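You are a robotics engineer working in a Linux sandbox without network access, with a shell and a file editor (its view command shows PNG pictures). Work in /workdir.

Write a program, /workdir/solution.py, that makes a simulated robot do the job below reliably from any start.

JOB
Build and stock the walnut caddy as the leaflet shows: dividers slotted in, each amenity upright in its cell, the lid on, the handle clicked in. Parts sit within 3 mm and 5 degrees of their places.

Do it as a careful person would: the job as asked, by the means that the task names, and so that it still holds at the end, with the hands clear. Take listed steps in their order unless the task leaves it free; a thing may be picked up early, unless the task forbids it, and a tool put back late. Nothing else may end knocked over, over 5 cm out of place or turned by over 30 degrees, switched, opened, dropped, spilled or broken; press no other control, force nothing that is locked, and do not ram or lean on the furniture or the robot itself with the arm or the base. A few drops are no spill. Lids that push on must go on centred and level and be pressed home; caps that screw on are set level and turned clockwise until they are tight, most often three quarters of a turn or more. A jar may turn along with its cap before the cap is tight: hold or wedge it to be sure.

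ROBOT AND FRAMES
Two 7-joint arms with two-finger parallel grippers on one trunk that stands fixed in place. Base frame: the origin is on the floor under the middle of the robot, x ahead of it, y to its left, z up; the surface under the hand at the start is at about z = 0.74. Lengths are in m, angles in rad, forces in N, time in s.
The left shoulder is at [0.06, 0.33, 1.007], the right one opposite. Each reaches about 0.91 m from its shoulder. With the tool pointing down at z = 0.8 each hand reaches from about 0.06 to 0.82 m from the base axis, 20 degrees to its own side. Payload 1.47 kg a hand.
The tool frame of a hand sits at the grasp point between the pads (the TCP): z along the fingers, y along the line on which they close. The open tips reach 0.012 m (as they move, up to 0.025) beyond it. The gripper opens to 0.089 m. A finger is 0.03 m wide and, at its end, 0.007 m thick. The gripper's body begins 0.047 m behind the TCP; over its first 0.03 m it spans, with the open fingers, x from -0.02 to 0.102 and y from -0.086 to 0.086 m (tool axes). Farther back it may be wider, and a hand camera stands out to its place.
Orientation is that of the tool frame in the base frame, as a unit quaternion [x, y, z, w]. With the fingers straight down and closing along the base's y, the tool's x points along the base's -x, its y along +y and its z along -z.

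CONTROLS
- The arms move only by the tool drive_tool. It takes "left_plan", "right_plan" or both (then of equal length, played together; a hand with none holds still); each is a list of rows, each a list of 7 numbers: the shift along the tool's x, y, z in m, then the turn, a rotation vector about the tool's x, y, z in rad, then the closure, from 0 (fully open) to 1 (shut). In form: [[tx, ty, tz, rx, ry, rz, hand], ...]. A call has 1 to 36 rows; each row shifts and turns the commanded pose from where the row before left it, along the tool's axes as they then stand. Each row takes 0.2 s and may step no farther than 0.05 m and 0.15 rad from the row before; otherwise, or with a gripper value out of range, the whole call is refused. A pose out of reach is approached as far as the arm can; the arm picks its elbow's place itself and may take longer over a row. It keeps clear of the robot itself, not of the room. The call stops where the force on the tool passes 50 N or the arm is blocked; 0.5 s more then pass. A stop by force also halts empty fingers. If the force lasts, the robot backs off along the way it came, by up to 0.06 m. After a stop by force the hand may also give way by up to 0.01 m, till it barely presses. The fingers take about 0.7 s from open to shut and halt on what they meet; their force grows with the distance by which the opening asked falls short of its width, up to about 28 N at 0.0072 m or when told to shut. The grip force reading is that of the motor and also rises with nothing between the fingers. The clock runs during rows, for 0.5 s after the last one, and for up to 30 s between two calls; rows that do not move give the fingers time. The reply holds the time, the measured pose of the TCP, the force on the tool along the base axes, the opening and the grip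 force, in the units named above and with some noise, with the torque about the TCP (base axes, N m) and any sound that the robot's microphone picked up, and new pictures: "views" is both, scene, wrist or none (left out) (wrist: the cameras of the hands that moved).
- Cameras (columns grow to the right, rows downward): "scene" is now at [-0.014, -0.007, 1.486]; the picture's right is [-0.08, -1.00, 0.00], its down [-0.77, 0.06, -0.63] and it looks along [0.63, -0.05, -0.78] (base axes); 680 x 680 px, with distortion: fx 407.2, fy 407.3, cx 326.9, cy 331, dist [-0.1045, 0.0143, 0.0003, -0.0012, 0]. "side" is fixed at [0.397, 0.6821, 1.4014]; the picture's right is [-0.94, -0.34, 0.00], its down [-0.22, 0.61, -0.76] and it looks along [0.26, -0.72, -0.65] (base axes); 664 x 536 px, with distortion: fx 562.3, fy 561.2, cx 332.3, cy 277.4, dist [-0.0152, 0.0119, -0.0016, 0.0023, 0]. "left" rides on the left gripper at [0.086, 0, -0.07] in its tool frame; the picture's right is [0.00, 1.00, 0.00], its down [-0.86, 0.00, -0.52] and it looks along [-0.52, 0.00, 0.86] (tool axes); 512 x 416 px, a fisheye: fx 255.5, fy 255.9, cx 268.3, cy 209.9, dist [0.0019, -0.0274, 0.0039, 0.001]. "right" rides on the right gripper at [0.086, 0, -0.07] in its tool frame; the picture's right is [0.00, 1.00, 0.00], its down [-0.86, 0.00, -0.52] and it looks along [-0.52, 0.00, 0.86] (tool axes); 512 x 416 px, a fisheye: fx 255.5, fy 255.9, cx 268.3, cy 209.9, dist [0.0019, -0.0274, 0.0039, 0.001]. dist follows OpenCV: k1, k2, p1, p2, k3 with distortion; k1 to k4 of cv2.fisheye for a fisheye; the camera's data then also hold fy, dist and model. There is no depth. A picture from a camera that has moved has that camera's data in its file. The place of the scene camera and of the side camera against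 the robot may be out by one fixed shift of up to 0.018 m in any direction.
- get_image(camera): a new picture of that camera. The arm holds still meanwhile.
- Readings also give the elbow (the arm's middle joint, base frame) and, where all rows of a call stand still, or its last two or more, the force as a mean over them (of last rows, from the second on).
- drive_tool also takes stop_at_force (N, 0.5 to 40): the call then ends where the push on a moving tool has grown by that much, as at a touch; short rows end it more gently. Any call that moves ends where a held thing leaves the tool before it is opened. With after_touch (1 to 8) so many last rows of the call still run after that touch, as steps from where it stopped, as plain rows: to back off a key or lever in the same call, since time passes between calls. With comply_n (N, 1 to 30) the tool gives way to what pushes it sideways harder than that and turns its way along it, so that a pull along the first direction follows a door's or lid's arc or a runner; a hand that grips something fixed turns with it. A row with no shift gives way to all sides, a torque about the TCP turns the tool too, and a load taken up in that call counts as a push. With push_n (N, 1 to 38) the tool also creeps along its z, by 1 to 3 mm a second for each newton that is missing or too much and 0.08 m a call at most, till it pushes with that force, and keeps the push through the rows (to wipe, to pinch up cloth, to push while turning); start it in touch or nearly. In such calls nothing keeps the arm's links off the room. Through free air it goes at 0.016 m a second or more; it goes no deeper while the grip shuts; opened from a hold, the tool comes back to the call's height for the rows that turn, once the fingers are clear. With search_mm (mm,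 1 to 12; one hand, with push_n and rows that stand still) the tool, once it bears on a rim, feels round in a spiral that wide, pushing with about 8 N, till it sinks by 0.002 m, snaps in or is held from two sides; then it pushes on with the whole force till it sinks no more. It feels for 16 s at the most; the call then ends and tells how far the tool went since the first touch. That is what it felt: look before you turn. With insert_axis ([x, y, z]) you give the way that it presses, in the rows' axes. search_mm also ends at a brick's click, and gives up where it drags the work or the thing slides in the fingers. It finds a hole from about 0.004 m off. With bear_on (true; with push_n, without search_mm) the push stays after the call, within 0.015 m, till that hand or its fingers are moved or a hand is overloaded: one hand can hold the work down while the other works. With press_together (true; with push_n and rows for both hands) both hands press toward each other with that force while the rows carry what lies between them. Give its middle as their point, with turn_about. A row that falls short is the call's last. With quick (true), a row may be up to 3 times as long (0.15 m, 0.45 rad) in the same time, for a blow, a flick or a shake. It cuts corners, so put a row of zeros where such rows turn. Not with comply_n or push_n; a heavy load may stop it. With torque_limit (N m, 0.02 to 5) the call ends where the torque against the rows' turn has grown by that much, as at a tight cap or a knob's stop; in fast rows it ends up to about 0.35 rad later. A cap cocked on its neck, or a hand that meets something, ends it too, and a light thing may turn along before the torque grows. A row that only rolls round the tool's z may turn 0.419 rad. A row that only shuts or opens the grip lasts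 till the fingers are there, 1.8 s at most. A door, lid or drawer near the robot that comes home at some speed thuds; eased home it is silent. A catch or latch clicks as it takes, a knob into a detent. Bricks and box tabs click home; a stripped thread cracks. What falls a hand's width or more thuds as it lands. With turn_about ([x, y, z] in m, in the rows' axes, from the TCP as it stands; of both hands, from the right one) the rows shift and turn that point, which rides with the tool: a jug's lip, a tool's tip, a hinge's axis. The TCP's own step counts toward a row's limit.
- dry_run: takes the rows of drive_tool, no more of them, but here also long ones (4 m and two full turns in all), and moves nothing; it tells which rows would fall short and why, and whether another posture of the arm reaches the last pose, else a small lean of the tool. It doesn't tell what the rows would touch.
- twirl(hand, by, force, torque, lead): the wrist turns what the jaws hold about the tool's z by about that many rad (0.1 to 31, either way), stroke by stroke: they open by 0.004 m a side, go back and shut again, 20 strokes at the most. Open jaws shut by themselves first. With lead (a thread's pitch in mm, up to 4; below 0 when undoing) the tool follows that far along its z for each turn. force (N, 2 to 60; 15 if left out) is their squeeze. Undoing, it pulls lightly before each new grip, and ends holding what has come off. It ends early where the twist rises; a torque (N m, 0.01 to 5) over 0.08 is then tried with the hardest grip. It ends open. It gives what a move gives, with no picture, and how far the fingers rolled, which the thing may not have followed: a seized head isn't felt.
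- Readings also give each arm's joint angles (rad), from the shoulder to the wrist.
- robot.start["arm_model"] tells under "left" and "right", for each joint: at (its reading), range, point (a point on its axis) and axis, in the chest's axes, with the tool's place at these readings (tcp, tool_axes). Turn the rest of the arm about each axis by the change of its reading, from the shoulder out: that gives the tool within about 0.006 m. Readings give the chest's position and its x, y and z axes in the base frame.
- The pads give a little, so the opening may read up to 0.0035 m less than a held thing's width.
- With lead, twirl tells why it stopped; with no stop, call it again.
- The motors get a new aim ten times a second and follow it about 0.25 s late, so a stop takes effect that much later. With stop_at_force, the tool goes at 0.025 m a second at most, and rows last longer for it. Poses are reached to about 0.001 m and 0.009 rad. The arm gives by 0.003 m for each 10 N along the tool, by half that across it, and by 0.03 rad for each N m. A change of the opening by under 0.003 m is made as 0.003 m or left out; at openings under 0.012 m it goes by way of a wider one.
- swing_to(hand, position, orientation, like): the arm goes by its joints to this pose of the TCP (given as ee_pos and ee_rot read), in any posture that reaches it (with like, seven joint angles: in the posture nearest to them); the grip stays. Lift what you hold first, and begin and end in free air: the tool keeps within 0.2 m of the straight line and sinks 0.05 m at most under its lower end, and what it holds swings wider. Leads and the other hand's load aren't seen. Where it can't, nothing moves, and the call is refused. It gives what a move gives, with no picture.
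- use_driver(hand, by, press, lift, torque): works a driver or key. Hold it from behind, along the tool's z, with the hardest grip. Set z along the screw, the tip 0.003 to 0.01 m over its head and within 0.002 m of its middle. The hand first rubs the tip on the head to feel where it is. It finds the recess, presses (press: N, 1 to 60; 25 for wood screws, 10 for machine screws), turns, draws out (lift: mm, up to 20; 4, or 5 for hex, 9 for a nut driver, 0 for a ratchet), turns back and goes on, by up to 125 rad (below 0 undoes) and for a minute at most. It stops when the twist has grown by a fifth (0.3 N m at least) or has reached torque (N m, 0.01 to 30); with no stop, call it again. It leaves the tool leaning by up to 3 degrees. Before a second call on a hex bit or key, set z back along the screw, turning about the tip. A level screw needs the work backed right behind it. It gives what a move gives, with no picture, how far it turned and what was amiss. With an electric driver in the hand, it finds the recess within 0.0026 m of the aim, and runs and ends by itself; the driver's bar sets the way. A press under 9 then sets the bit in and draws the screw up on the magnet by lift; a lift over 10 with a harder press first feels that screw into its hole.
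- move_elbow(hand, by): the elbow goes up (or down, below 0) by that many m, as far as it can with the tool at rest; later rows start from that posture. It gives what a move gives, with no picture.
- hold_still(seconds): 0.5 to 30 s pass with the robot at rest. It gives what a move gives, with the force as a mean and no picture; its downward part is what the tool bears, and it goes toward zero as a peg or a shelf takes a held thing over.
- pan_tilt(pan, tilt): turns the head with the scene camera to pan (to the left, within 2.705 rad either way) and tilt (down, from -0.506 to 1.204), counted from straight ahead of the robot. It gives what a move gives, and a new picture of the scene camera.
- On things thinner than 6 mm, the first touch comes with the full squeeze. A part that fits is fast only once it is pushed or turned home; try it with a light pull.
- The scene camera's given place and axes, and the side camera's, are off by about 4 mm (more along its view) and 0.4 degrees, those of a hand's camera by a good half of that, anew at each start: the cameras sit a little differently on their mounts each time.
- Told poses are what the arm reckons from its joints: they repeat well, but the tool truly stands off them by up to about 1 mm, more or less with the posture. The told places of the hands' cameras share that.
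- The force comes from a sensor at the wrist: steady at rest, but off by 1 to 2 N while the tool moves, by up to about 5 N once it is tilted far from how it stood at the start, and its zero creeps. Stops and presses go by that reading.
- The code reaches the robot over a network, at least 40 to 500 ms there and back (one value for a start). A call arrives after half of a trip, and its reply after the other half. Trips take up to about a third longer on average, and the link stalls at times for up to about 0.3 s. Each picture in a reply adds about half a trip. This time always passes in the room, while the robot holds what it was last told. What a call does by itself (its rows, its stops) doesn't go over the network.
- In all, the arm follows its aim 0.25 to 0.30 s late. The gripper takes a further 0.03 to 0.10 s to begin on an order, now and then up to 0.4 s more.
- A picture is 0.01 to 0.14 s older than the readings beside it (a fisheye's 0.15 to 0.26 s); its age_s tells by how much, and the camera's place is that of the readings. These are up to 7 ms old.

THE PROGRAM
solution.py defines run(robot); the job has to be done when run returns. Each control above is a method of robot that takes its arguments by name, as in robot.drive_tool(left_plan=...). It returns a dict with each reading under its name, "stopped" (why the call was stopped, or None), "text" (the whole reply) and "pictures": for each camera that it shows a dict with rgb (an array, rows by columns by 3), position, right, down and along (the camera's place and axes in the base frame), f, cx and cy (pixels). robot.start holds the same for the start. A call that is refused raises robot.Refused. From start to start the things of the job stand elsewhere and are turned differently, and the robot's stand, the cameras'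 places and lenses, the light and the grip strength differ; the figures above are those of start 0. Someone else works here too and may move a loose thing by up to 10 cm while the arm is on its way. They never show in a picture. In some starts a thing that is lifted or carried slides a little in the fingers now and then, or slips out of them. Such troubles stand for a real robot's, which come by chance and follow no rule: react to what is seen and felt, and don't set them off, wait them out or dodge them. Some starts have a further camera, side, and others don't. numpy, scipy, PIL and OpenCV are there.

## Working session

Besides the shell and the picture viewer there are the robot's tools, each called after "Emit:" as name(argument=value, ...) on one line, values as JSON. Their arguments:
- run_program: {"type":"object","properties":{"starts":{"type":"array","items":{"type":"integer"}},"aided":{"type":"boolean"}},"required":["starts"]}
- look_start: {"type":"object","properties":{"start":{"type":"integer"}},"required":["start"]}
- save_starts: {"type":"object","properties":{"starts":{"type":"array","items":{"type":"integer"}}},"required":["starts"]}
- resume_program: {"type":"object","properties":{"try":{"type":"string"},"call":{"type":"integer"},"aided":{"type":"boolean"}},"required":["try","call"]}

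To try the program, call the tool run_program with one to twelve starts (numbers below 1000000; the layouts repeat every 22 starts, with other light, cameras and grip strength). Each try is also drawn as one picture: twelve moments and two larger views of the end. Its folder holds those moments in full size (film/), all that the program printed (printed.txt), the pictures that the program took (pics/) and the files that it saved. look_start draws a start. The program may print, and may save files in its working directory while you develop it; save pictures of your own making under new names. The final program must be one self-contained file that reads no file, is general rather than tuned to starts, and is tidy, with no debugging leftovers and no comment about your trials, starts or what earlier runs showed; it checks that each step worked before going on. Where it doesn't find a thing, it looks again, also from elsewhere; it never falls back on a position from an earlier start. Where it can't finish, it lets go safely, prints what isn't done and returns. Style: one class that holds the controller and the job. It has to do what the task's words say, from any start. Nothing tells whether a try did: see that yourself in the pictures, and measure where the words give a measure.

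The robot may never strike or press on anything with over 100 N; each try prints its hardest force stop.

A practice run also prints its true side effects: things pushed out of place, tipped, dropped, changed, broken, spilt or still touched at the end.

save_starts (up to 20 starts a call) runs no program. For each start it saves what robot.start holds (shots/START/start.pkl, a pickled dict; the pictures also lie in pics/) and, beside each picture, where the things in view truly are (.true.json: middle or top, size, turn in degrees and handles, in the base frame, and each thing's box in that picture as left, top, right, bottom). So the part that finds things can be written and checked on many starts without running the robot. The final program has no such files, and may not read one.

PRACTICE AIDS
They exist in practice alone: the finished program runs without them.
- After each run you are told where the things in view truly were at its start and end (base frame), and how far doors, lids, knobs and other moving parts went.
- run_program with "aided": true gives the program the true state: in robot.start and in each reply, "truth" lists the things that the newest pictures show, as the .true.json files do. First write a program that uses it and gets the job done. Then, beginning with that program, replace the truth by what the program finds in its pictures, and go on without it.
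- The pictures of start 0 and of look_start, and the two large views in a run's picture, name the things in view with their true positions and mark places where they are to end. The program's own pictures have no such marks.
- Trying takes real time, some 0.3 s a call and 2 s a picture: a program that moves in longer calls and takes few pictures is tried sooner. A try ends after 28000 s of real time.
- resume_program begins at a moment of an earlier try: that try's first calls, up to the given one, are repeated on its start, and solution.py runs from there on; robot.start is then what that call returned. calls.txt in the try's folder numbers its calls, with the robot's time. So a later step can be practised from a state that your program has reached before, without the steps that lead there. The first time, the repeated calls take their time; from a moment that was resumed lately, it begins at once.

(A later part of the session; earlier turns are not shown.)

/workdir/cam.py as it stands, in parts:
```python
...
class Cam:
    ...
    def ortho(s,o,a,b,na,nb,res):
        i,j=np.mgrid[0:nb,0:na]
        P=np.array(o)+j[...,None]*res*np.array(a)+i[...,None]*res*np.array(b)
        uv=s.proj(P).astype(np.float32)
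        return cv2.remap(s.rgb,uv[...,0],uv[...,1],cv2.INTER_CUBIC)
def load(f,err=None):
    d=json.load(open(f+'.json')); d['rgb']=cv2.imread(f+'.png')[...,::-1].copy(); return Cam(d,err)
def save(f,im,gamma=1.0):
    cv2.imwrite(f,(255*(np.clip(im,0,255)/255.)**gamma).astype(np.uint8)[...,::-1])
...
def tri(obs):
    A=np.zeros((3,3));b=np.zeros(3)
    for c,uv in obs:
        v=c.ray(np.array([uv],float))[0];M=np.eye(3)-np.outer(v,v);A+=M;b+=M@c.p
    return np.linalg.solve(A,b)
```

View /workdir/v/a.png

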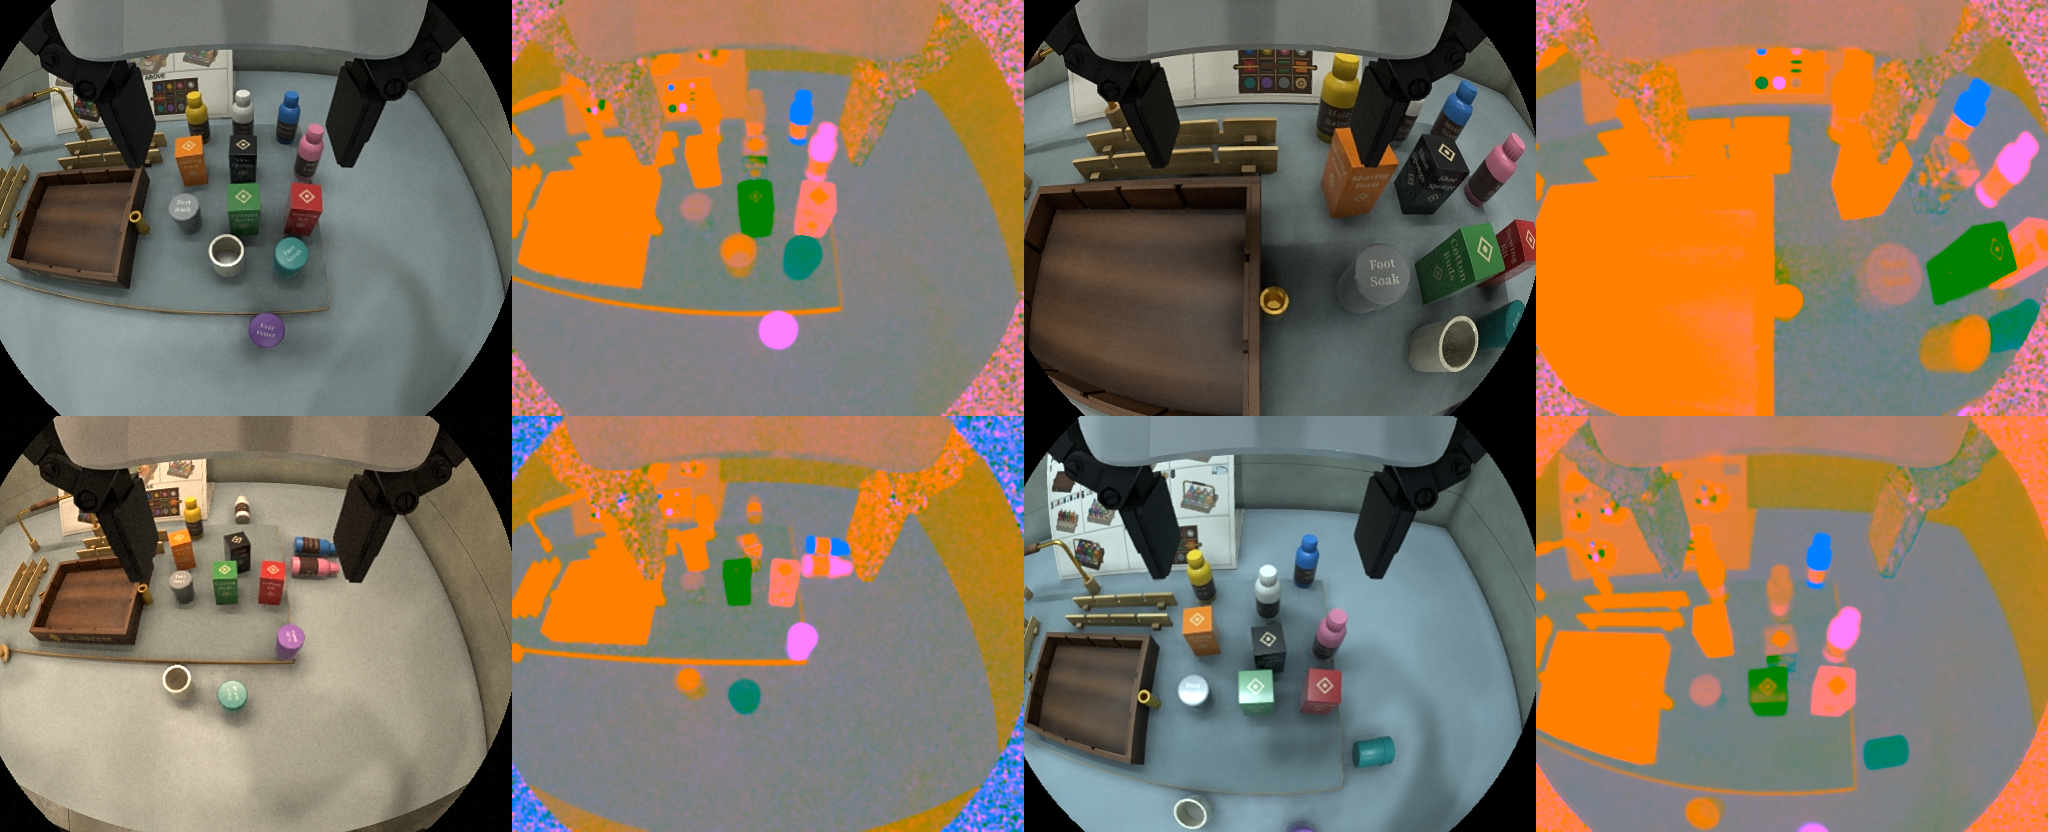

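```bash
cd /workdir; cat runs/007_start0/pics/021_right.json; echo; python -c "
import pickle,numpy as np
d=pickle.load(open('shots/0/start.pkl','rb'))
print(d.keys())
for h in ('left','right'):
    m=d['arm_model'][h]
    for k,v in m.items(): print(h,k,v)
print(d['text'][-900:])
"; cut -c1-230 runs/007_start0/printed.txt | head -40; head -20 runs/007_start0/calls.txt
```

```text
{"position": [0.5349, -0.0601, 0.9285], "right": [0.0038, 1.0, -0.0014], "down": [0.8546, -0.0025, 0.5192], "along": [0.5192, -0.0032, -0.8546], "f": 255.5, "cx": 268.3, "cy": 209.9, "fy": 255.9, "dist": [0.0019, -0.0274, 0.0039, 0.001], "model": "fisheye", "age_s": 0.201}
dict_keys(['stopped', 'text', 'clock', 'left_ee_pos', 'left_ee_rot', 'left_ft_force', 'left_ft_torque', 'left_finger_gap', 'left_finger_force', 'left_joint angles', 'left_elbow', 'right_ee_pos', 'right_ee_rot', 'right_ft_force', 'right_ft_torque', 'right_finger_gap', 'right_finger_force', 'right_joint angles', 'right_elbow', 'chest position', 'chest axes', 'head pan, tilt', 'pictures', 'arm_model'])
left at [0.69132, -0.27053, -0.2508, 2.08357, -0.06807, 1.32104, -2.67611]
left range [[-3.05433, 3.05433], [-2.02458, 2.05949], [-3.05433, 3.05433], [-0.05236, 3.15905], [-3.05433, 3.05433], [-1.65806, 3.10669], [-3.05433, 3.05433]]
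left point [[0.06, 0.33, 0.0], [0.06, 0.33, 0.0], [-0.0003, 0.3799, 0.2823], [0.0457, 0.3587, 0.2959], [0.3616, 0.2057, 0.2862], [0.3616, 0.2057, 0.2862], [0.4295, 0.1715, 0.1892]]
left axis [[0.0, 0.0, -1.0], [0.6376, 0.7704, 0.0], [0.2059, -0.1704, -0.9636], [0.4334, 0.8987, -0.0663], [-0.8655, 0.4356, 0.2471], [0.4495, 0.8933, -0.0005], [0.0001, 0.0005, 1.0]]
left slides [False, False, False, False, False, False, False]
left tcp [0.4295, 0.1714, 0.0394]
left tool_axes [[-1.0, 0.0006, 0.0001], [0.0006, 1.0, -0.0005], [-0.0001, -0.0005, -1.0]]
right at [1.46381, -0.47386, -0.87197, 2.08462, -0.36338, 1.38771, -2.42287]
right range [[-3.05433, 3.05433], [-2.02458, 2.05949], [-3.05433, 3.05433], [-0.05236, 3.15905], [-3.05433, 3.05433], [-1.65806, 3.10669], [-3.05433, 3.05433]]
right point [[0.06, -0.33, 0.0], [0.06, -0.33, 0.0], [0.0457, -0.4629, 0.2607], [0.0889, -0.4373, 0.2761], [0.3704, -0.2276, 0.2851], [0.3704, -0.2276, 0.2851], [0.4277, -0.1776, 0.1882]]
right axis [[0.0, 0.0, 1.0], [-0.9943, 0.1068, 0.0], [-0.0487, -0.4536, 0.8899], [-0.5669, 0.7461, 0.3493], [0.7401, 0.6474, -0.1818], [-0.6584, 0.7527, -0.0002], [0.0004, 0.0001, -1.0]]
right slides [False, False, False, False, False, False, False]
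right tcp [0.4277, -0.1776, 0.0384]
right tool_axes [[-1.0, 0.0, -0.0004], [0.0, 1.0, 0.0001], [0.0004, 0.0001, -1.0]]
clock: 0.0
left_ee_pos: [0.4293, 0.1717, 1.0464]
left_ee_rot: [0.0, 1.0, 0.0, 0.0]
left_ft_force: [0.0, 0.0, 0.0]
left_ft_torque: [0.0, 0.0, 0.0]
left_finger_gap: 0.0888
left_finger_force: 0.1
left_joint angles: [0.691, -0.271, -0.251, 2.084, -0.068, 1.321, -2.676]
left_elbow: [0.046, 0.359, 1.3028]
right_ee_pos: [0.4278, -0.1775, 1.0453]
right_ee_rot: [0.0, 1.0, 0.0, 0.0]
right_ft_force: [0.0, 0.0, 0.0]
right_ft_torque: [0.0, 0.0, 0.0]
right_finger_gap: 0.0888
right_finger_force: 0.0
right_joint angles: [1.464, -0.473, -0.873, 2.084, -0.363, 1.388, -2.423]
right_elbow: [0.0888, -0.437, 1.283]
chest position: [0.0, 0.0002, 1.0069]
chest axes: [[1.0, 0.0004, 0.0], [-0.0004, 1.0, 0.0], [0.0, 0.0, 1.0]]
head pan, tilt: [-0.08, 0.888]
like [-1.64  0.82  2.07  2.18 -0.7   1.46 -2.45] True
swing l t4.3 [0.45 0.3  1.  ] e [ 0.   0.  -0.2] [ 4. -2.  2.]  [0.0, 0.1, 0.0] 0.0888 [-1.62, 0.852, 2.065, 2.183, -0.733, 1.485, -2.428] 
like [-1.65  0.82  2.07  2.18 -0.7   1.46 -2.45] True
swing r t8.8 [ 0.45 -0.3   1.  ] e [-0.3 -0.2  0. ] [ 4. -4.  0.]  [0.3, 0.0, -0.1] 0.0888 [-1.627, 0.857, 2.066, 2.187, -0.73, 1.48, -2.431] 
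 r t11.2 [ 0.5  -0.2   0.98] e [-0.3  0.1  0.1] [ 2.  2. -2.]  [0.2, -0.1, -0.1] 0.0888 [-1.19, 0.674, 1.772, 2.007, -0.675, 1.351, -2.332] 
 r t14.0 [0.58  0.035 0.92 ] e [-0.4 -0.3 -0.6] [ 2.  0. -2.]  [-0.3, 0.1, 0.2] 0.0888 [-0.044, 0.908, 1.105, 1.283, -0.794, 1.405, -2.133] 
 r t15.8 [0.58  0.055 0.85 ] e [-0.3  0.4 -0.8] [2. 0. 0.]  [-0.3, 0.3, 0.2] 0.0888 [0.009, 1.019, 1.054, 1.299, -0.874, 1.302, -2.08] 
 r t19.9 [0.56 0.02 0.9 ] e [ 0.  -0.1 -0.8] [ 1. -4.  2.]  [0.0, 0.1, 0.1] 0.0888 [-0.037, 0.724, 0.902, 1.489, -0.59, 1.211, -0.623] 
 r t21.9 [0.58  0.055 0.82 ] e [-0.1 -0.1 -1.6] [ 1. -4.  2.]  [0.0, 0.1, 0.2] 0.0888 [0.108, 0.939, 0.81, 1.346, -0.696, 1.145, -0.579] 
 r t25.9 [0.52  0.055 0.92 ] e [-0.3  0.  -1.1] [ 4. -2.  2.]  [-0.1, 0.0, 0.0] 0.0888 [0.19, 0.564, 0.66, 1.534, -0.363, 1.166, 0.915] 
 r t28.0 [0.55  0.055 0.83 ] e [ 0.   0.2 -1. ] [0. 0. 0.]  [-0.1, 0.2, 0.2] 0.0888 [0.241, 0.745, 0.571, 1.497, -0.442, 1.03, 0.918] 
 r t32.1 [0.55 0.   0.9 ] e [-0.3  0.5 -1. ] [-3.  2. -4.]  [-0.1, 0.3, 0.2] 0.0888 [0.398, 0.881, 0.642, 1.073, -0.773, 1.751, -0.588] 
 r t36.3 [0.52 0.05 0.9 ] e [-0.5  0.  -1.1] [0. 3. 0.]  [-0.4, -0.1, 0.0] 0.0888 [0.213, 1.169, 1.063, 0.747, -0.546, 1.878, -2.236] 
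 r t39.2 [0.52 0.05 0.9 ] e [-0.6  0.  -1.2] [-2. -1. -0.]  [0.0, 0.1, -0.1] 0.0888 [-0.178, 0.616, 1.122, 1.874, -1.094, 0.97, -1.695] 
 r t41.4 [ 0.56 -0.06  0.9 ] e [-0.2 -0.4 -0.8] [ 0. -2. -4.]  [0.1, 0.4, 0.3] 0.0888 [-0.422, 0.771, 1.213, 1.688, -0.763, 1.239, -2.169] 
 r t43.2 [ 0.62 -0.06  0.86] e [-0.1 -0.3 -0.9] [ 0. -2. -4.]  [-0.3, 0.0, 0.2] 0.0888 [-0.26, 0.929, 1.066, 1.447, -0.831, 1.255, -2.244] 
 r t45.7 [ 0.53 -0.2   0.86] e [-0.2  0.3 -0.9] [ 0. -2. -4.]  [0.0, 0.3, 0.2] 0.0888 [-0.935, 0.681, 1.354, 2.077, -0.785, 1.052, -2.32] 
 r t47.9 [ 0.68 -0.2   0.9 ] e [ 0.   0.6 -0.8] [ 0.  0. -4.]  [0.0, 0.4, -0.2] 0.0888 [-0.456, 0.916, 1.082, 1.325, -0.799, 1.356, -2.525] 
 r t50.9 [ 0.5  -0.3   0.98] e [ 0.2  0.8 -0.7] [ 0.  0. -4.]  [-0.2, 0.1, 0.2] 0.0888 [-1.532, 0.604, 1.845, 2.08, -0.604, 1.3, -2.588] 
 l t53.0 [0.45 0.27 0.85] e [-0.3  0.2  0.4] [ 6. -2.  0.]  [0.0, -0.1, 0.0] 0.0888 [-1.443, 0.819, 1.686, 2.407, -0.955, 1.105, -2.283] 
 l t54.8 [0.4  0.27 0.8 ] e [-0.5 -0.4  0.2] [-2.  2.  0.]  [-0.1, 0.4, 0.3] 0.0888 [-1.52, 0.822, 1.63, 2.601, -1.08, 0.976, -2.192] 
 l t57.5 [0.36 0.27 0.8 ] e [-0.3  0.  -0.3] [ 2.  1. -1.]  [0.6, 0.9, 0.4] 0.0888 [-2.244, 0.417, 2.152, 2.962, -1.911, 0.298, -1.431] 
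 l t61.5 [0.43 0.27 0.8 ] e [-0.5  0.3 -0.6] [-4. -1.  4.]  [-0.2, -0.1, -0.1] 0.0888 [-1.616, -0.037, 1.784, 2.592, 0.075, 0.541, -1.466] 
 l t65.4 [0.6 0.3 0.9] e [-3.3 -1.2 -2.4] [ 6.  2. 36.]  [0.1, 0.5, -0.1] 0.0888 [-3.011, -0.293, 3.063, 1.873, 0.021, 0.977, -3.061] ['left hand out of reach, approached as far as the arm can: row 13 (row 13: joint 3, 7 at its en
 l t67.0 [0.62 0.3  0.83] e [-8.4 -2.9 23. ] [22. -4. 26.]  [0.0, 0.1, 0.2] 0.0888 [-2.976, -0.401, 3.03, 1.859, 0.03, 0.883, -3.068] ['left hand out of reach, approached as far as the arm can: row 2 (row 2: joint 3, 7 at its end 
 l t69.2 [0.62 0.25 0.95] e [-0.1 -0.2  0.4] [-7. -1.  3.]  [0.6, 0.8, 0.0] 0.0888 [-2.513, -0.108, 2.66, 2.122, -0.012, 0.527, -2.971] 
 l t71.3 [0.72 0.25 0.98] e [0.3 0.1 0. ] [-6.  5.  0.]  [0.6, 0.5, 0.2] 0.0888 [-2.705, -0.354, 2.801, 1.758, 0.101, 0.555, -3.068] 
 l t73.5 [0.66 0.15 0.9 ] e [0.2 0.2 0.1] [-1. -1.  4.]  [0.5, 0.7, 0.0] 0.0888 [-2.461, -0.389, 2.749, 1.913, 0.03, 0.489, -2.82] 
 l t75.5 [0.66 0.36 0.9 ] e [ -0.7 -49.1  -0.1] [10. -1. 10.]  [0.2, 0.6, -0.4] 0.0888 [-3.012, -0.278, 3.047, 2.047, -0.01, 0.417, -3.081] ['left hand out of reach, approached as far as the arm can: row 5 (row 5: joint 1, 3, 7 at
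 l t79.6 [0.62 0.2  0.95] e [ 0.8 -0.1 -0.4] [ 1. -1.  6.]  [0.2, 0.4, 0.0] 0.0888 [-2.349, -0.454, 2.445, 1.604, 0.305, 1.196, -1.532] 
 l t82.0 [0.56 0.06 0.85] e [ 1.6 -0.5 -0.9] [ 1. -1.  4.]  [-0.3, 0.0, -0.1] 0.0888 [-2.117, -0.543, 2.522, 1.768, 0.374, 0.951, -1.314] 
 l t84.0 [0.66 0.08 0.85] e [ 1.4  0.1 -0.9] [ 1. -1.  4.]  [-0.1, 0.2, 0.0] 0.0888 [-2.382, -0.817, 2.59, 1.304, 0.431, 1.14, -1.396] 
 l t88.1 [0.58 0.06 0.86] e [ 1.9 -0.9 -0.4] [ 0. -4.  6.]  [-0.1, -0.3, -0.2] 0.0888 [-2.304, -0.539, 2.71, 1.677, 0.26, 0.979, -2.82] 
 l t90.5 [0.4  0.12 0.92] e [ 1.5 -1.6 -1. ] [2. 0. 8.]  [-0.1, -0.1, 0.1] 0.0888 [-2.0, 0.197, 2.574, 2.363, -0.133, 0.949, -2.473] 
 r t93.7 [ 0.4  -0.06  0.98] e [ 0.6 -0.2 -1.7] [ 0.  0. -4.]  [-0.3, 0.4, 0.1] 0.0888 [-1.208, 0.335, 1.991, 2.131, -0.332, 1.173, -2.199] 
 r t95.0 [ 0.4  -0.1   0.98] e [-0.3 -0.4 -0.8] [ 2. -2. -2.]  [-0.6, 0.7, 0.0] 0.0888 [-1.328, 0.478, 2.075, 2.204, -0.445, 1.215, -2.175] 
 l t98.4 [0.4  0.12 0.92] e [ 1.7 -1.6 -0.5] [ 3. -0.  4.]  [0.0, -0.1, -0.1] 0.0888 [-2.047, 0.192, 2.62, 2.361, -0.119, 0.951, -0.918] 
like [-1.31  1.57  1.8   2.54 -0.98  0.76  2.66] True
swing r t105.6 [ 0.4  -0.06  1.  ] e [ 0.4 -0.3 -0.2] [ 1. -1.  5.]  [-0.1, 0.1, 0.1] 0.0888 [-1.328, 1.508, 1.792, 2.55, -0.913, 0.716, 2.613] 
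 l t107.8 [0.4  0.12 0.92] e [ 1.7 -1.7 -0.5] [ 3. -0.  4.]  [0.0, 0.0, -0.1] 0.0888 [-2.047, 0.192, 2.62, 2.361, -0.12, 0.951, -0.916] 
1 4.3 s swing_to
2 8.8 s swing_to
3 9.1 s get_image
4 11.2 s drive_tool
5 14.0 s drive_tool
6 15.8 s drive_tool
7 19.9 s drive_tool
8 21.9 s drive_tool
9 25.9 s drive_tool
10 28.0 s drive_tool
11 32.1 s drive_tool
12 36.3 s drive_tool
13 39.2 s drive_tool
14 41.4 s drive_tool
15 43.2 s drive_tool
16 45.7 s drive_tool
17 47.9 s drive_tool
18 50.9 s drive_tool
19 53.0 s drive_tool
20 54.8 s drive_tool
```

```bash
mkdir -p /workdir/src; cd /workdir; cat > src/10_math.py <<'E'

# ---------------------------------------------------------------- poses

X, Y, Z = np.eye(3)


def unit(v):
    return v / (np.linalg.norm(v, axis=-1, keepdims=True) + 1e-12)


def turn(vector):
    return cv2.Rodrigues(np.asarray(vector, float))[0]


def turn_between(start, end):
    """Rotation vector, in base axes, from one pose's orientation to another's."""
    return Rotation.from_matrix(end[:3, :3] @ start[:3, :3].T).as_rotvec()


def pose(position=(0, 0, 0), rotation=np.eye(3)):
    matrix = np.eye(4)
    matrix[:3, :3], matrix[:3, 3] = rotation, position
    return matrix


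def invert(frame):
    return pose(-frame[:3, 3] @ frame[:3, :3], frame[:3, :3].T)


def apply(frame, points):
    return np.asarray(points, float) @ frame[:3, :3].T + frame[:3, 3]


def shifted(frame, offset):
    return pose(frame[:3, 3] + offset, frame[:3, :3])


def at_height(frame, height):
    return shifted(frame, Z * (height - frame[2, 3]))


def turned(frame, vector, pivot):
    rotation = turn(vector)
    return pose(pivot + rotation @ (frame[:3, 3] - pivot), rotation @ frame[:3, :3])


def heading(vector):
    return np.arctan2(vector[1], vector[0])


def tool(position, yaw=0.0, lean=0.0):
    """Tool pointing down, its camera behind it, then leant ahead and yawed."""
    return pose(position, turn(Z * yaw) @ turn(-Y * lean) @ np.diag([-1.0, 1.0, -1.0]))


def between(start, end, step, angle):
    """Poses on the straight way from start (left out) to end."""
    offset, vector = end[:3, 3] - start[:3, 3], turn_between(start, end)
    count = int(max(np.linalg.norm(offset) / step, np.linalg.norm(vector) / angle)) + 1
    return [pose(start[:3, 3] + offset * k / count, turn(vector * k / count) @ start[:3, :3])
            for k in range(1, count + 1)]


def along(poses, step, angle):
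    return [p for a, b in zip(poses, poses[1:]) for p in between(a, b, step, angle)]


def lattice(*axes):
    return np.stack(np.meshgrid(*axes, indexing="ij"), -1).reshape(-1, len(axes))


def spread(half, step):
    count = int(round(half / step))
    return np.arange(-count, count + 1) * step


# ---------------------------------------------------------------- arm kinematics

def make_arm(model, chest):
    axes = unit(np.array(model["axis"], float))
    skew = np.cross(np.eye(3)[None], axes[:, None])
    tcp = pose(model["tcp"], Rotation.from_matrix(np.array(model["tool_axes"]).T).as_matrix())
    low, high = np.array(model["range"]).T
    return Record(zero=np.array(model["at"]), points=np.array(model["point"]), axes=axes,
                  skew=skew, tcp=tcp, chest=chest, low=low, high=high)


def forward(arm, joints):
    """Tool poses, joint places and joint axes for a batch of postures."""
    frame = np.tile(arm.chest, (len(joints), 1, 1))
    link = np.tile(np.eye(4), (len(joints), 1, 1))
    points, axes = [], []
    for angle, point, axis, skew in zip((joints - arm.zero).T, arm.points, arm.axes, arm.skew):
        points.append(frame[:, :3, :3] @ point + frame[:, :3, 3])
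        axes.append(frame[:, :3, :3] @ axis)
        angle = angle[:, None, None]
        link[:, :3, :3] = np.eye(3) + np.sin(angle) * skew + (1 - np.cos(angle)) * (skew @ skew)
        link[:, :3, 3] = point - link[:, :3, :3] @ point
        frame = frame @ link
    return frame @ arm.tcp, np.stack(points, 1), np.stack(axes, 1)


def inverse(arm, joints, goal, rounds):
    """Least joint motion toward a tool pose. Gives the postures and what they miss by."""
    for k in range(rounds + 1):
        frame, points, axes = forward(arm, joints)
        twist = Rotation.from_matrix(goal[:3, :3] @ frame[:, :3, :3].transpose(0, 2, 1))
        error = np.hstack([goal[:3, 3] - frame[:, :3, 3], 0.3 * twist.as_rotvec()])
        miss = np.linalg.norm(error, axis=1)
        if k == rounds or miss.max() < 3e-4:
            return joints, miss
        rates = np.concatenate([np.cross(axes, frame[:, None, :3, 3] - points), 0.3 * axes], 2)
        normal = rates.transpose(0, 2, 1) @ rates + 1e-4 * np.eye(6)
        step = (rates @ np.linalg.solve(normal, error[..., None]))[..., 0]
        joints = joints + step / np.maximum(1, np.abs(step).max(1, keepdims=True) / 0.4)
E
cat > t.py <<'E'
import numpy as np,cv2,pickle,re,time
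from scipy.spatial.transform import Rotation
from types import SimpleNamespace as Record
exec(open('src/10_math.py').read())
d=pickle.load(open('shots/0/start.pkl','rb'))
chest=pose(d['chest position'],Rotation.from_matrix(np.array(d['chest axes']).T).as_matrix())
arm={h[0]:make_arm(d['arm_model'][h],chest) for h in('left','right')}
last={}
np.set_printoptions(precision=2,suppress=True,linewidth=200)
for l in open('runs/007_start0/printed.txt'):
    m=re.match(r'(swing)? ([lr]) t.*?0\.0\d+ \[(.*?)\]',l)
    if not m: continue
    h=m[2]; q=np.array(eval(re.findall(r'\[([^\[\]]*,[^\[\]]*,[^\[\]]*,[^\[\]]*,[^\[\]]*)\]',l)[0]))[None]
    if h in last and not m[1]:
        qq=last[h];t=time.time()
        for T in between(forward(arm[h],qq)[0][0],forward(arm[h],q)[0][0],0.04,0.15): qq,miss=inverse(arm[h],qq,T,3)
        print(h,q[0],qq[0]-q[0],'%.3f'%(time.time()-t))
    last[h]=q
E
python t.py | head -34
```

```text
r [-1.19  0.67  1.77  2.01 -0.68  1.35 -2.33] [-0.01 -0.02 -0.    0.    0.02 -0.01 -0.01] 0.003
r [-0.04  0.91  1.1   1.28 -0.79  1.41 -2.13] [-0.  0.  0.  0. -0.  0.  0.] 0.005
r [ 0.01  1.02  1.05  1.3  -0.87  1.3  -2.08] [ 0.01 -0.01 -0.01  0.    0.01 -0.01 -0.  ] 0.002
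r [-0.04  0.72  0.9   1.49 -0.59  1.21 -0.62] [-0.01  0.01  0.02 -0.   -0.01  0.01  0.01] 0.005
r [ 0.11  0.94  0.81  1.35 -0.7   1.15 -0.58] [ 0.01 -0.01 -0.01  0.    0.01 -0.   -0.  ] 0.002
r [ 0.19  0.56  0.66  1.53 -0.36  1.17  0.92] [-0.01  0.    0.01  0.   -0.    0.    0.  ] 0.006
r [ 0.24  0.74  0.57  1.5  -0.44  1.03  0.92] [-0.01  0.    0.01 -0.   -0.01  0.    0.01] 0.002
r [ 0.4   0.88  0.64  1.07 -0.77  1.75 -0.59] [-0.01  0.01  0.02 -0.   -0.01  0.01  0.  ] 0.007
r [ 0.21  1.17  1.06  0.75 -0.55  1.88 -2.24] [-0. -0. -0.  0.  0. -0. -0.] 0.009
r [-0.18  0.62  1.12  1.87 -1.09  0.97 -1.7 ] [ 0.02 -0.02 -0.03  0.    0.03 -0.02 -0.01] 0.005
r [-0.42  0.77  1.21  1.69 -0.76  1.24 -2.17] [ 0.01 -0.01 -0.01  0.    0.02 -0.01 -0.01] 0.005
r [-0.26  0.93  1.07  1.45 -0.83  1.25 -2.24] [-0.    0.    0.01 -0.   -0.01  0.    0.  ] 0.002
r [-0.94  0.68  1.35  2.08 -0.79  1.05 -2.32] [ 0.01 -0.03 -0.02  0.    0.03 -0.02 -0.02] 0.004
r [-0.46  0.92  1.08  1.32 -0.8   1.36 -2.52] [-0.01  0.01  0.01 -0.   -0.01  0.01  0.  ] 0.003
r [-1.53  0.6   1.84  2.08 -0.6   1.3  -2.59] [-0.04 -0.08  0.01  0.01  0.07 -0.04 -0.06] 0.004
l [-1.44  0.82  1.69  2.41 -0.95  1.1  -2.28] [-0.   -0.01 -0.    0.    0.01 -0.01 -0.01] 0.003
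l [-1.52  0.82  1.63  2.6  -1.08  0.98 -2.19] [-0. -0.  0.  0.  0. -0. -0.] 0.002
l [-2.24  0.42  2.15  2.96 -1.91  0.3  -1.43] [ 0.25  0.37 -0.31  0.05  0.03  0.36 -0.21] 0.003
l [-1.62 -0.04  1.78  2.59  0.07  0.54 -1.47] [-0.08  0.01  0.08  0.   -0.03 -0.    0.02] 0.007
l [-3.01 -0.29  3.06  1.87  0.02  0.98 -3.06] [ 0.66 -0.12 -0.75 -0.01  0.33  0.04 -0.22] 0.007
l [-2.98 -0.4   3.03  1.86  0.03  0.88 -3.07] [-0.03  0.    0.03  0.   -0.02 -0.    0.01] 0.002
l [-2.51 -0.11  2.66  2.12 -0.01  0.53 -2.97] [-0.37  0.01  0.37 -0.   -0.07  0.    0.05] 0.002
l [-2.71 -0.35  2.8   1.76  0.1   0.56 -3.07] [ 0.09 -0.01 -0.1  -0.    0.07  0.   -0.05] 0.002
l [-2.46 -0.39  2.75  1.91  0.03  0.49 -2.82] [-0.04  0.01  0.04  0.   -0.03 -0.    0.02] 0.003
l [-3.01 -0.28  3.05  2.05 -0.01  0.42 -3.08] [ 0.27 -0.02 -0.28 -0.    0.18  0.01 -0.13] 0.003
l [-2.35 -0.45  2.44  1.6   0.3   1.2  -1.53] [-0.33  0.07  0.41  0.01 -0.19 -0.03  0.12] 0.008
l [-2.12 -0.54  2.52  1.77  0.37  0.95 -1.31] [-0.02  0.01  0.02  0.   -0.02 -0.    0.01] 0.004
l [-2.38 -0.82  2.59  1.3   0.43  1.14 -1.4 ] [ 0.01 -0.   -0.02 -0.    0.01  0.   -0.01] 0.002
l [-2.3  -0.54  2.71  1.68  0.26  0.98 -2.82] [-0.1   0.02  0.13  0.   -0.08 -0.01  0.05] 0.006
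l [-2.    0.2   2.57  2.36 -0.13  0.95 -2.47] [-0.09 -0.01  0.08  0.    0.02 -0.   -0.02] 0.004
r [-1.21  0.34  1.99  2.13 -0.33  1.17 -2.2 ] [-0. -0.  0.  0.  0. -0. -0.] 0.005
r [-1.33  0.48  2.08  2.2  -0.45  1.22 -2.17] [-0.01 -0.01  0.01  0.    0.01 -0.   -0.01] 0.002
l [-2.05  0.19  2.62  2.36 -0.12  0.95 -0.92] [-0.11 -0.01  0.1   0.    0.03 -0.   -0.02] 0.005
l [-2.05  0.19  2.62  2.36 -0.12  0.95 -0.92] [-0. -0.  0. -0.  0. -0. -0.] 0.001
```

```bash
cd /workdir; cat > t.py <<'E'
import numpy as np,cv2
from cam import *
er=np.load('v/x.npy')[8:14]; el=np.load('v/el.npy')
def side(c,ctr,z0,z1,w=0.03,res=0.00025):
    d=np.array([*ctr,0])-c.p; d[2]=0; d/=np.linalg.norm(d); a=np.array([d[1],-d[0],0])
    im=c.ortho(np.array([*ctr,z1])-a*w,a,[0,0,-1],int(2*w/res),int((z1-z0)/res),res)
    im=(255*(im/255.)**0.6).astype(np.uint8)
    for z in np.arange(np.ceil(z0*100)/100,z1,0.01):
        j=int((z1-z)/res); im[j,::8]=(255,255,0); cv2.putText(im,'%d'%round(z*1000),(0,j-2),0,0.35,(0,255,255))
    for x in (-0.02,-0.01,0,0.01,0.02): im[::8,int((x+w)/res)]=(255,255,0)
    return im
P='runs/007_start0/pics/'
import glob
print(sorted(f[-13:-4] for f in glob.glob(P+'*right.png')))
j=tri([(load(P+'022_right',er),(511-(724-512),415-(1060-832))),(load(P+'005_right',er),(511-226,415-251)),(load(P+'021_right',er),(511-435,415-(1175-832)))]); print(j)
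ims=[side(load(P+'022_right',er),j[:2],0.73,0.85),side(load(P+'021_right',er),j[:2],0.73,0.85),side(load(P+'022_right',er),(0.509,-0.252),0.73,0.85),side(load(P+'022_right',er),(0.569,-0.128),0.73,0.85),side(load(P+'023_right',er),(0.731,-0.2),0.74,0.86),side(load(P+'021_right',er),(0.655,-0.293),0.74,0.86),side(load(P+'021_right',er),(0.731,-0.128),0.74,0.86)]
h=min(i.shape[0] for i in ims)
save('v/a.png',np.hstack([i[:h] for i in ims]))
c=load('shots/20/pics/000_right'); im=c.ortho([0.53,-0.34,0.759],[0,-1,0],[-1,0,0],400,300,0.00025)
c=load('shots/12/pics/000_right'); im2=c.ortho([0.56,-0.31,0.759],[0,-1,0],[-1,0,0],400,300,0.00025)
c=load('shots/13/pics/000_right'); im3=c.ortho([0.74,-0.30,0.757],[0,-1,0],[-1,0,0],480,600,0.00025)
save('v/b.png',np.hstack([np.vstack([im,im2]),im3]),0.7)
E
python t.py
```

```text
['000_right', '005_right', '006_right', '007_right', '009_right', '010_right', '012_right', '013_right', '015_right', '016_right', '018_right', '019_right', '021_right', '022_right', '023_right', '054_right', '058_right', '061_right', '065_right']
[ 0.51393933 -0.18284026  0.79272171]Traceback (most recent call last):
  File "/workdir/t.py", line 16, in <module>
    ims=[side(load(P+'022_right',er),j[:2],0.73,0.85),side(load(P+'021_right',er),j[:2],0.73,0.85),side(load(P+'022_right',er),(0.509,-0.252),0.73,0.85),side(load(P+'022_right',er),(0.569,-0.128),0.73,0.85),side(load(P+'023_right',er),(0.731,-0.2),0.74,0.86),side(load(P+'021_right',er),(0.655,-0.293),0.74,0.86),side(load(P+'021_right',er),(0.731,-0.128),0.74,0.86)]
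         ~~~~^^^^^^^^^^^^^^^^^^^^^^^^^^^^^^^^^^^^^^^^
  File "/workdir/t.py", line 9, in side
    j=int((z1-z)/res); im[j,::8]=(255,255,0); cv2.putText(im,'%d'%round(z*1000),(0,j-2),0,0.35,(0,255,255))
                       ~~^^^^^^^
IndexError: index 480 is out of bounds for axis 0 with size 480
```

View /workdir/v/a.png

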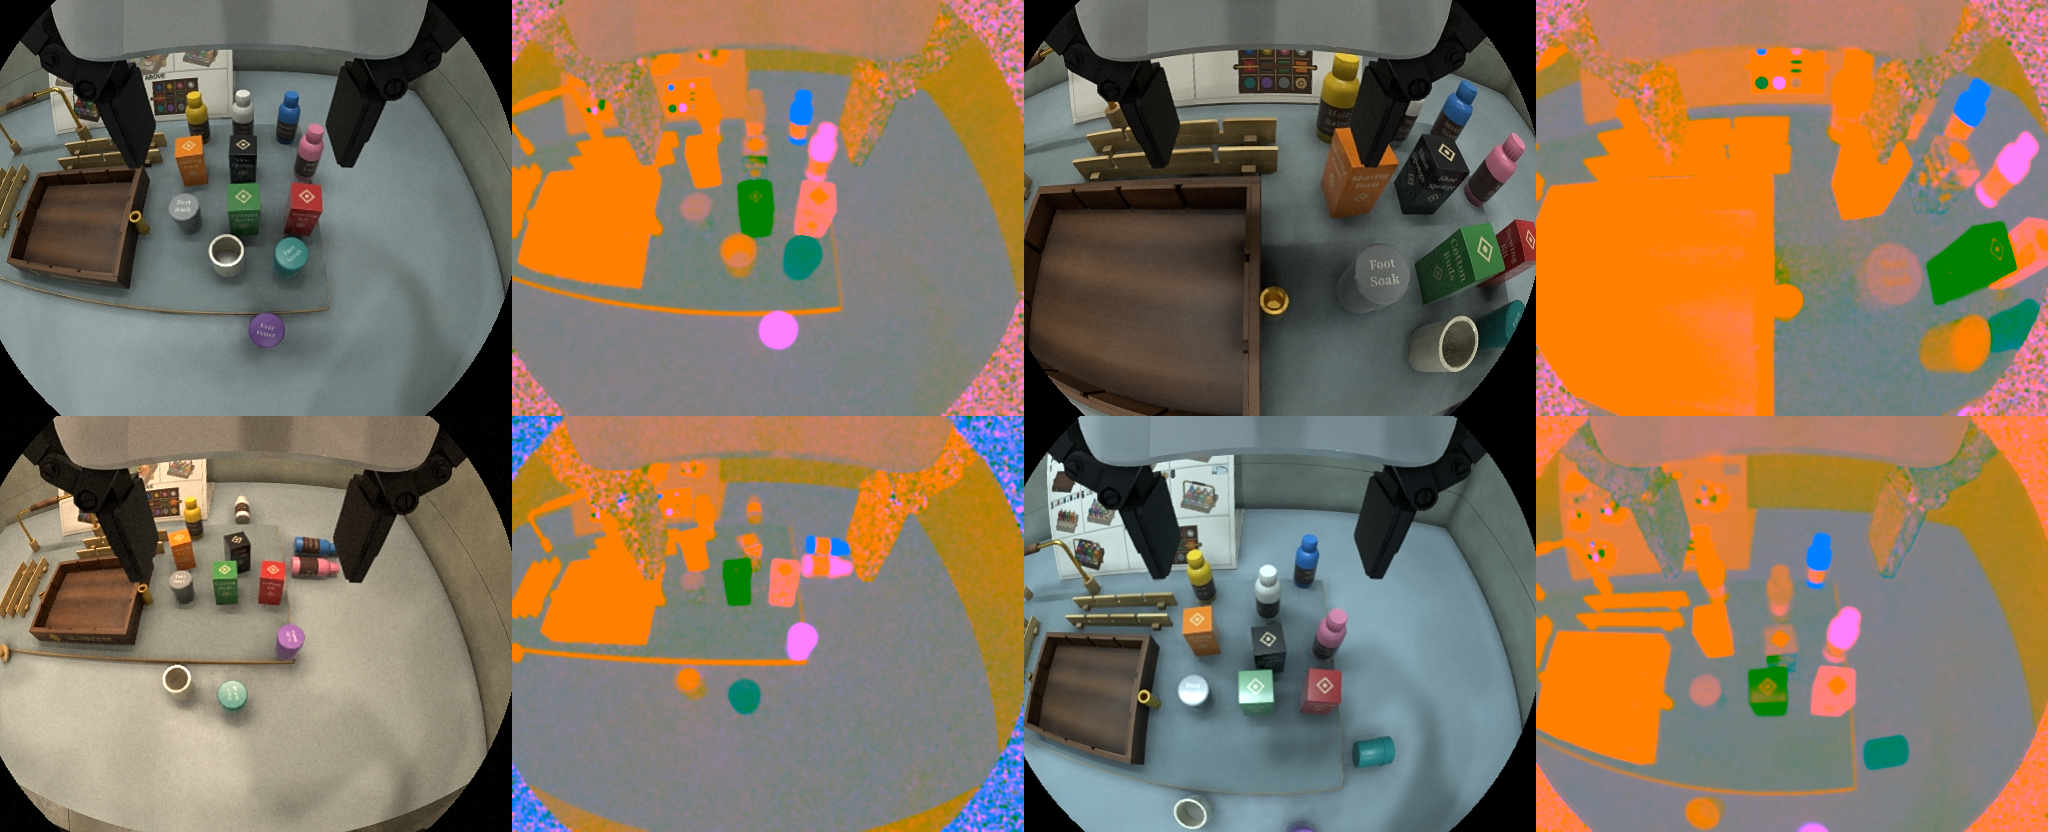

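View /workdir/v/b.png

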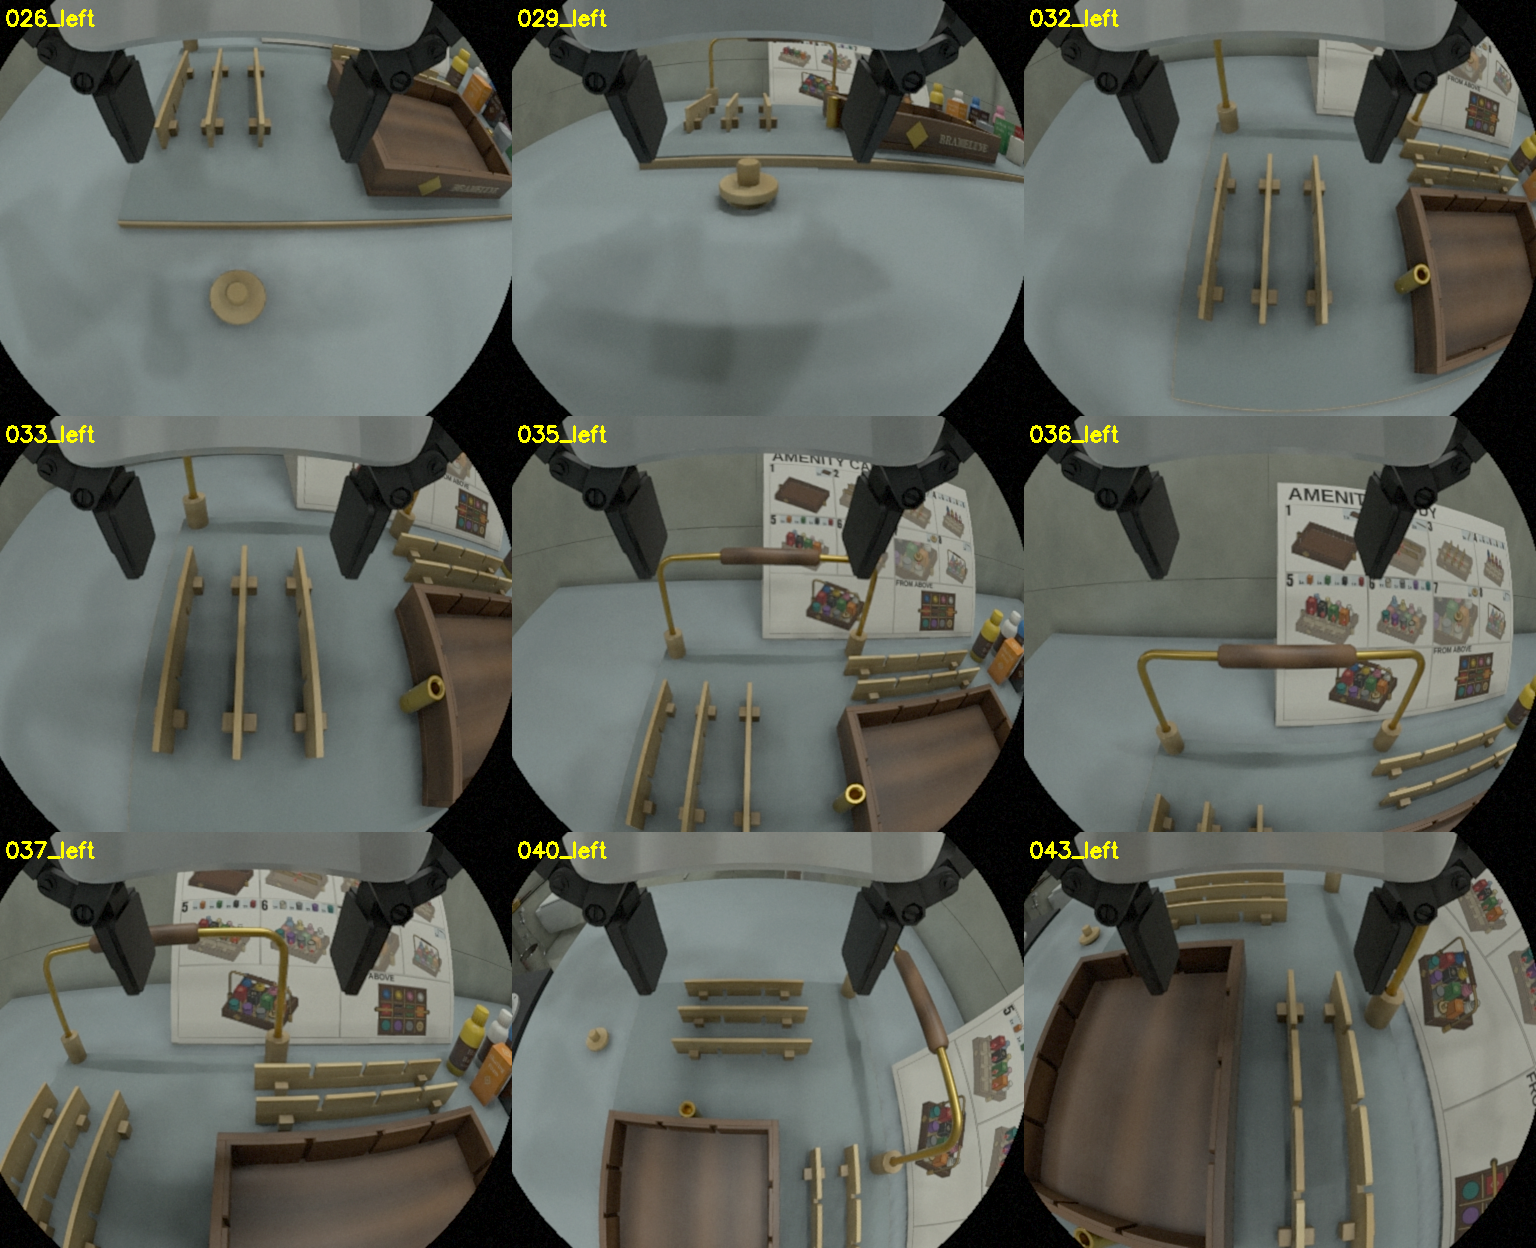

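```bash
cd /workdir; sed -i 's/j=int((z1-z)\/res);/j=min(int((z1-z)\/res),im.shape[0]-1);/' t.py; python t.py >/dev/null && python -c "
import cv2,numpy as np
a=cv2.imread('v/a.png');b=cv2.imread('v/b.png')
b=np.hstack([b,np.zeros((b.shape[0],a.shape[1]-b.shape[1],3),np.uint8)])
cv2.imwrite('v/c.png',np.vstack([a,b]))"
```

```text
(no output)
```

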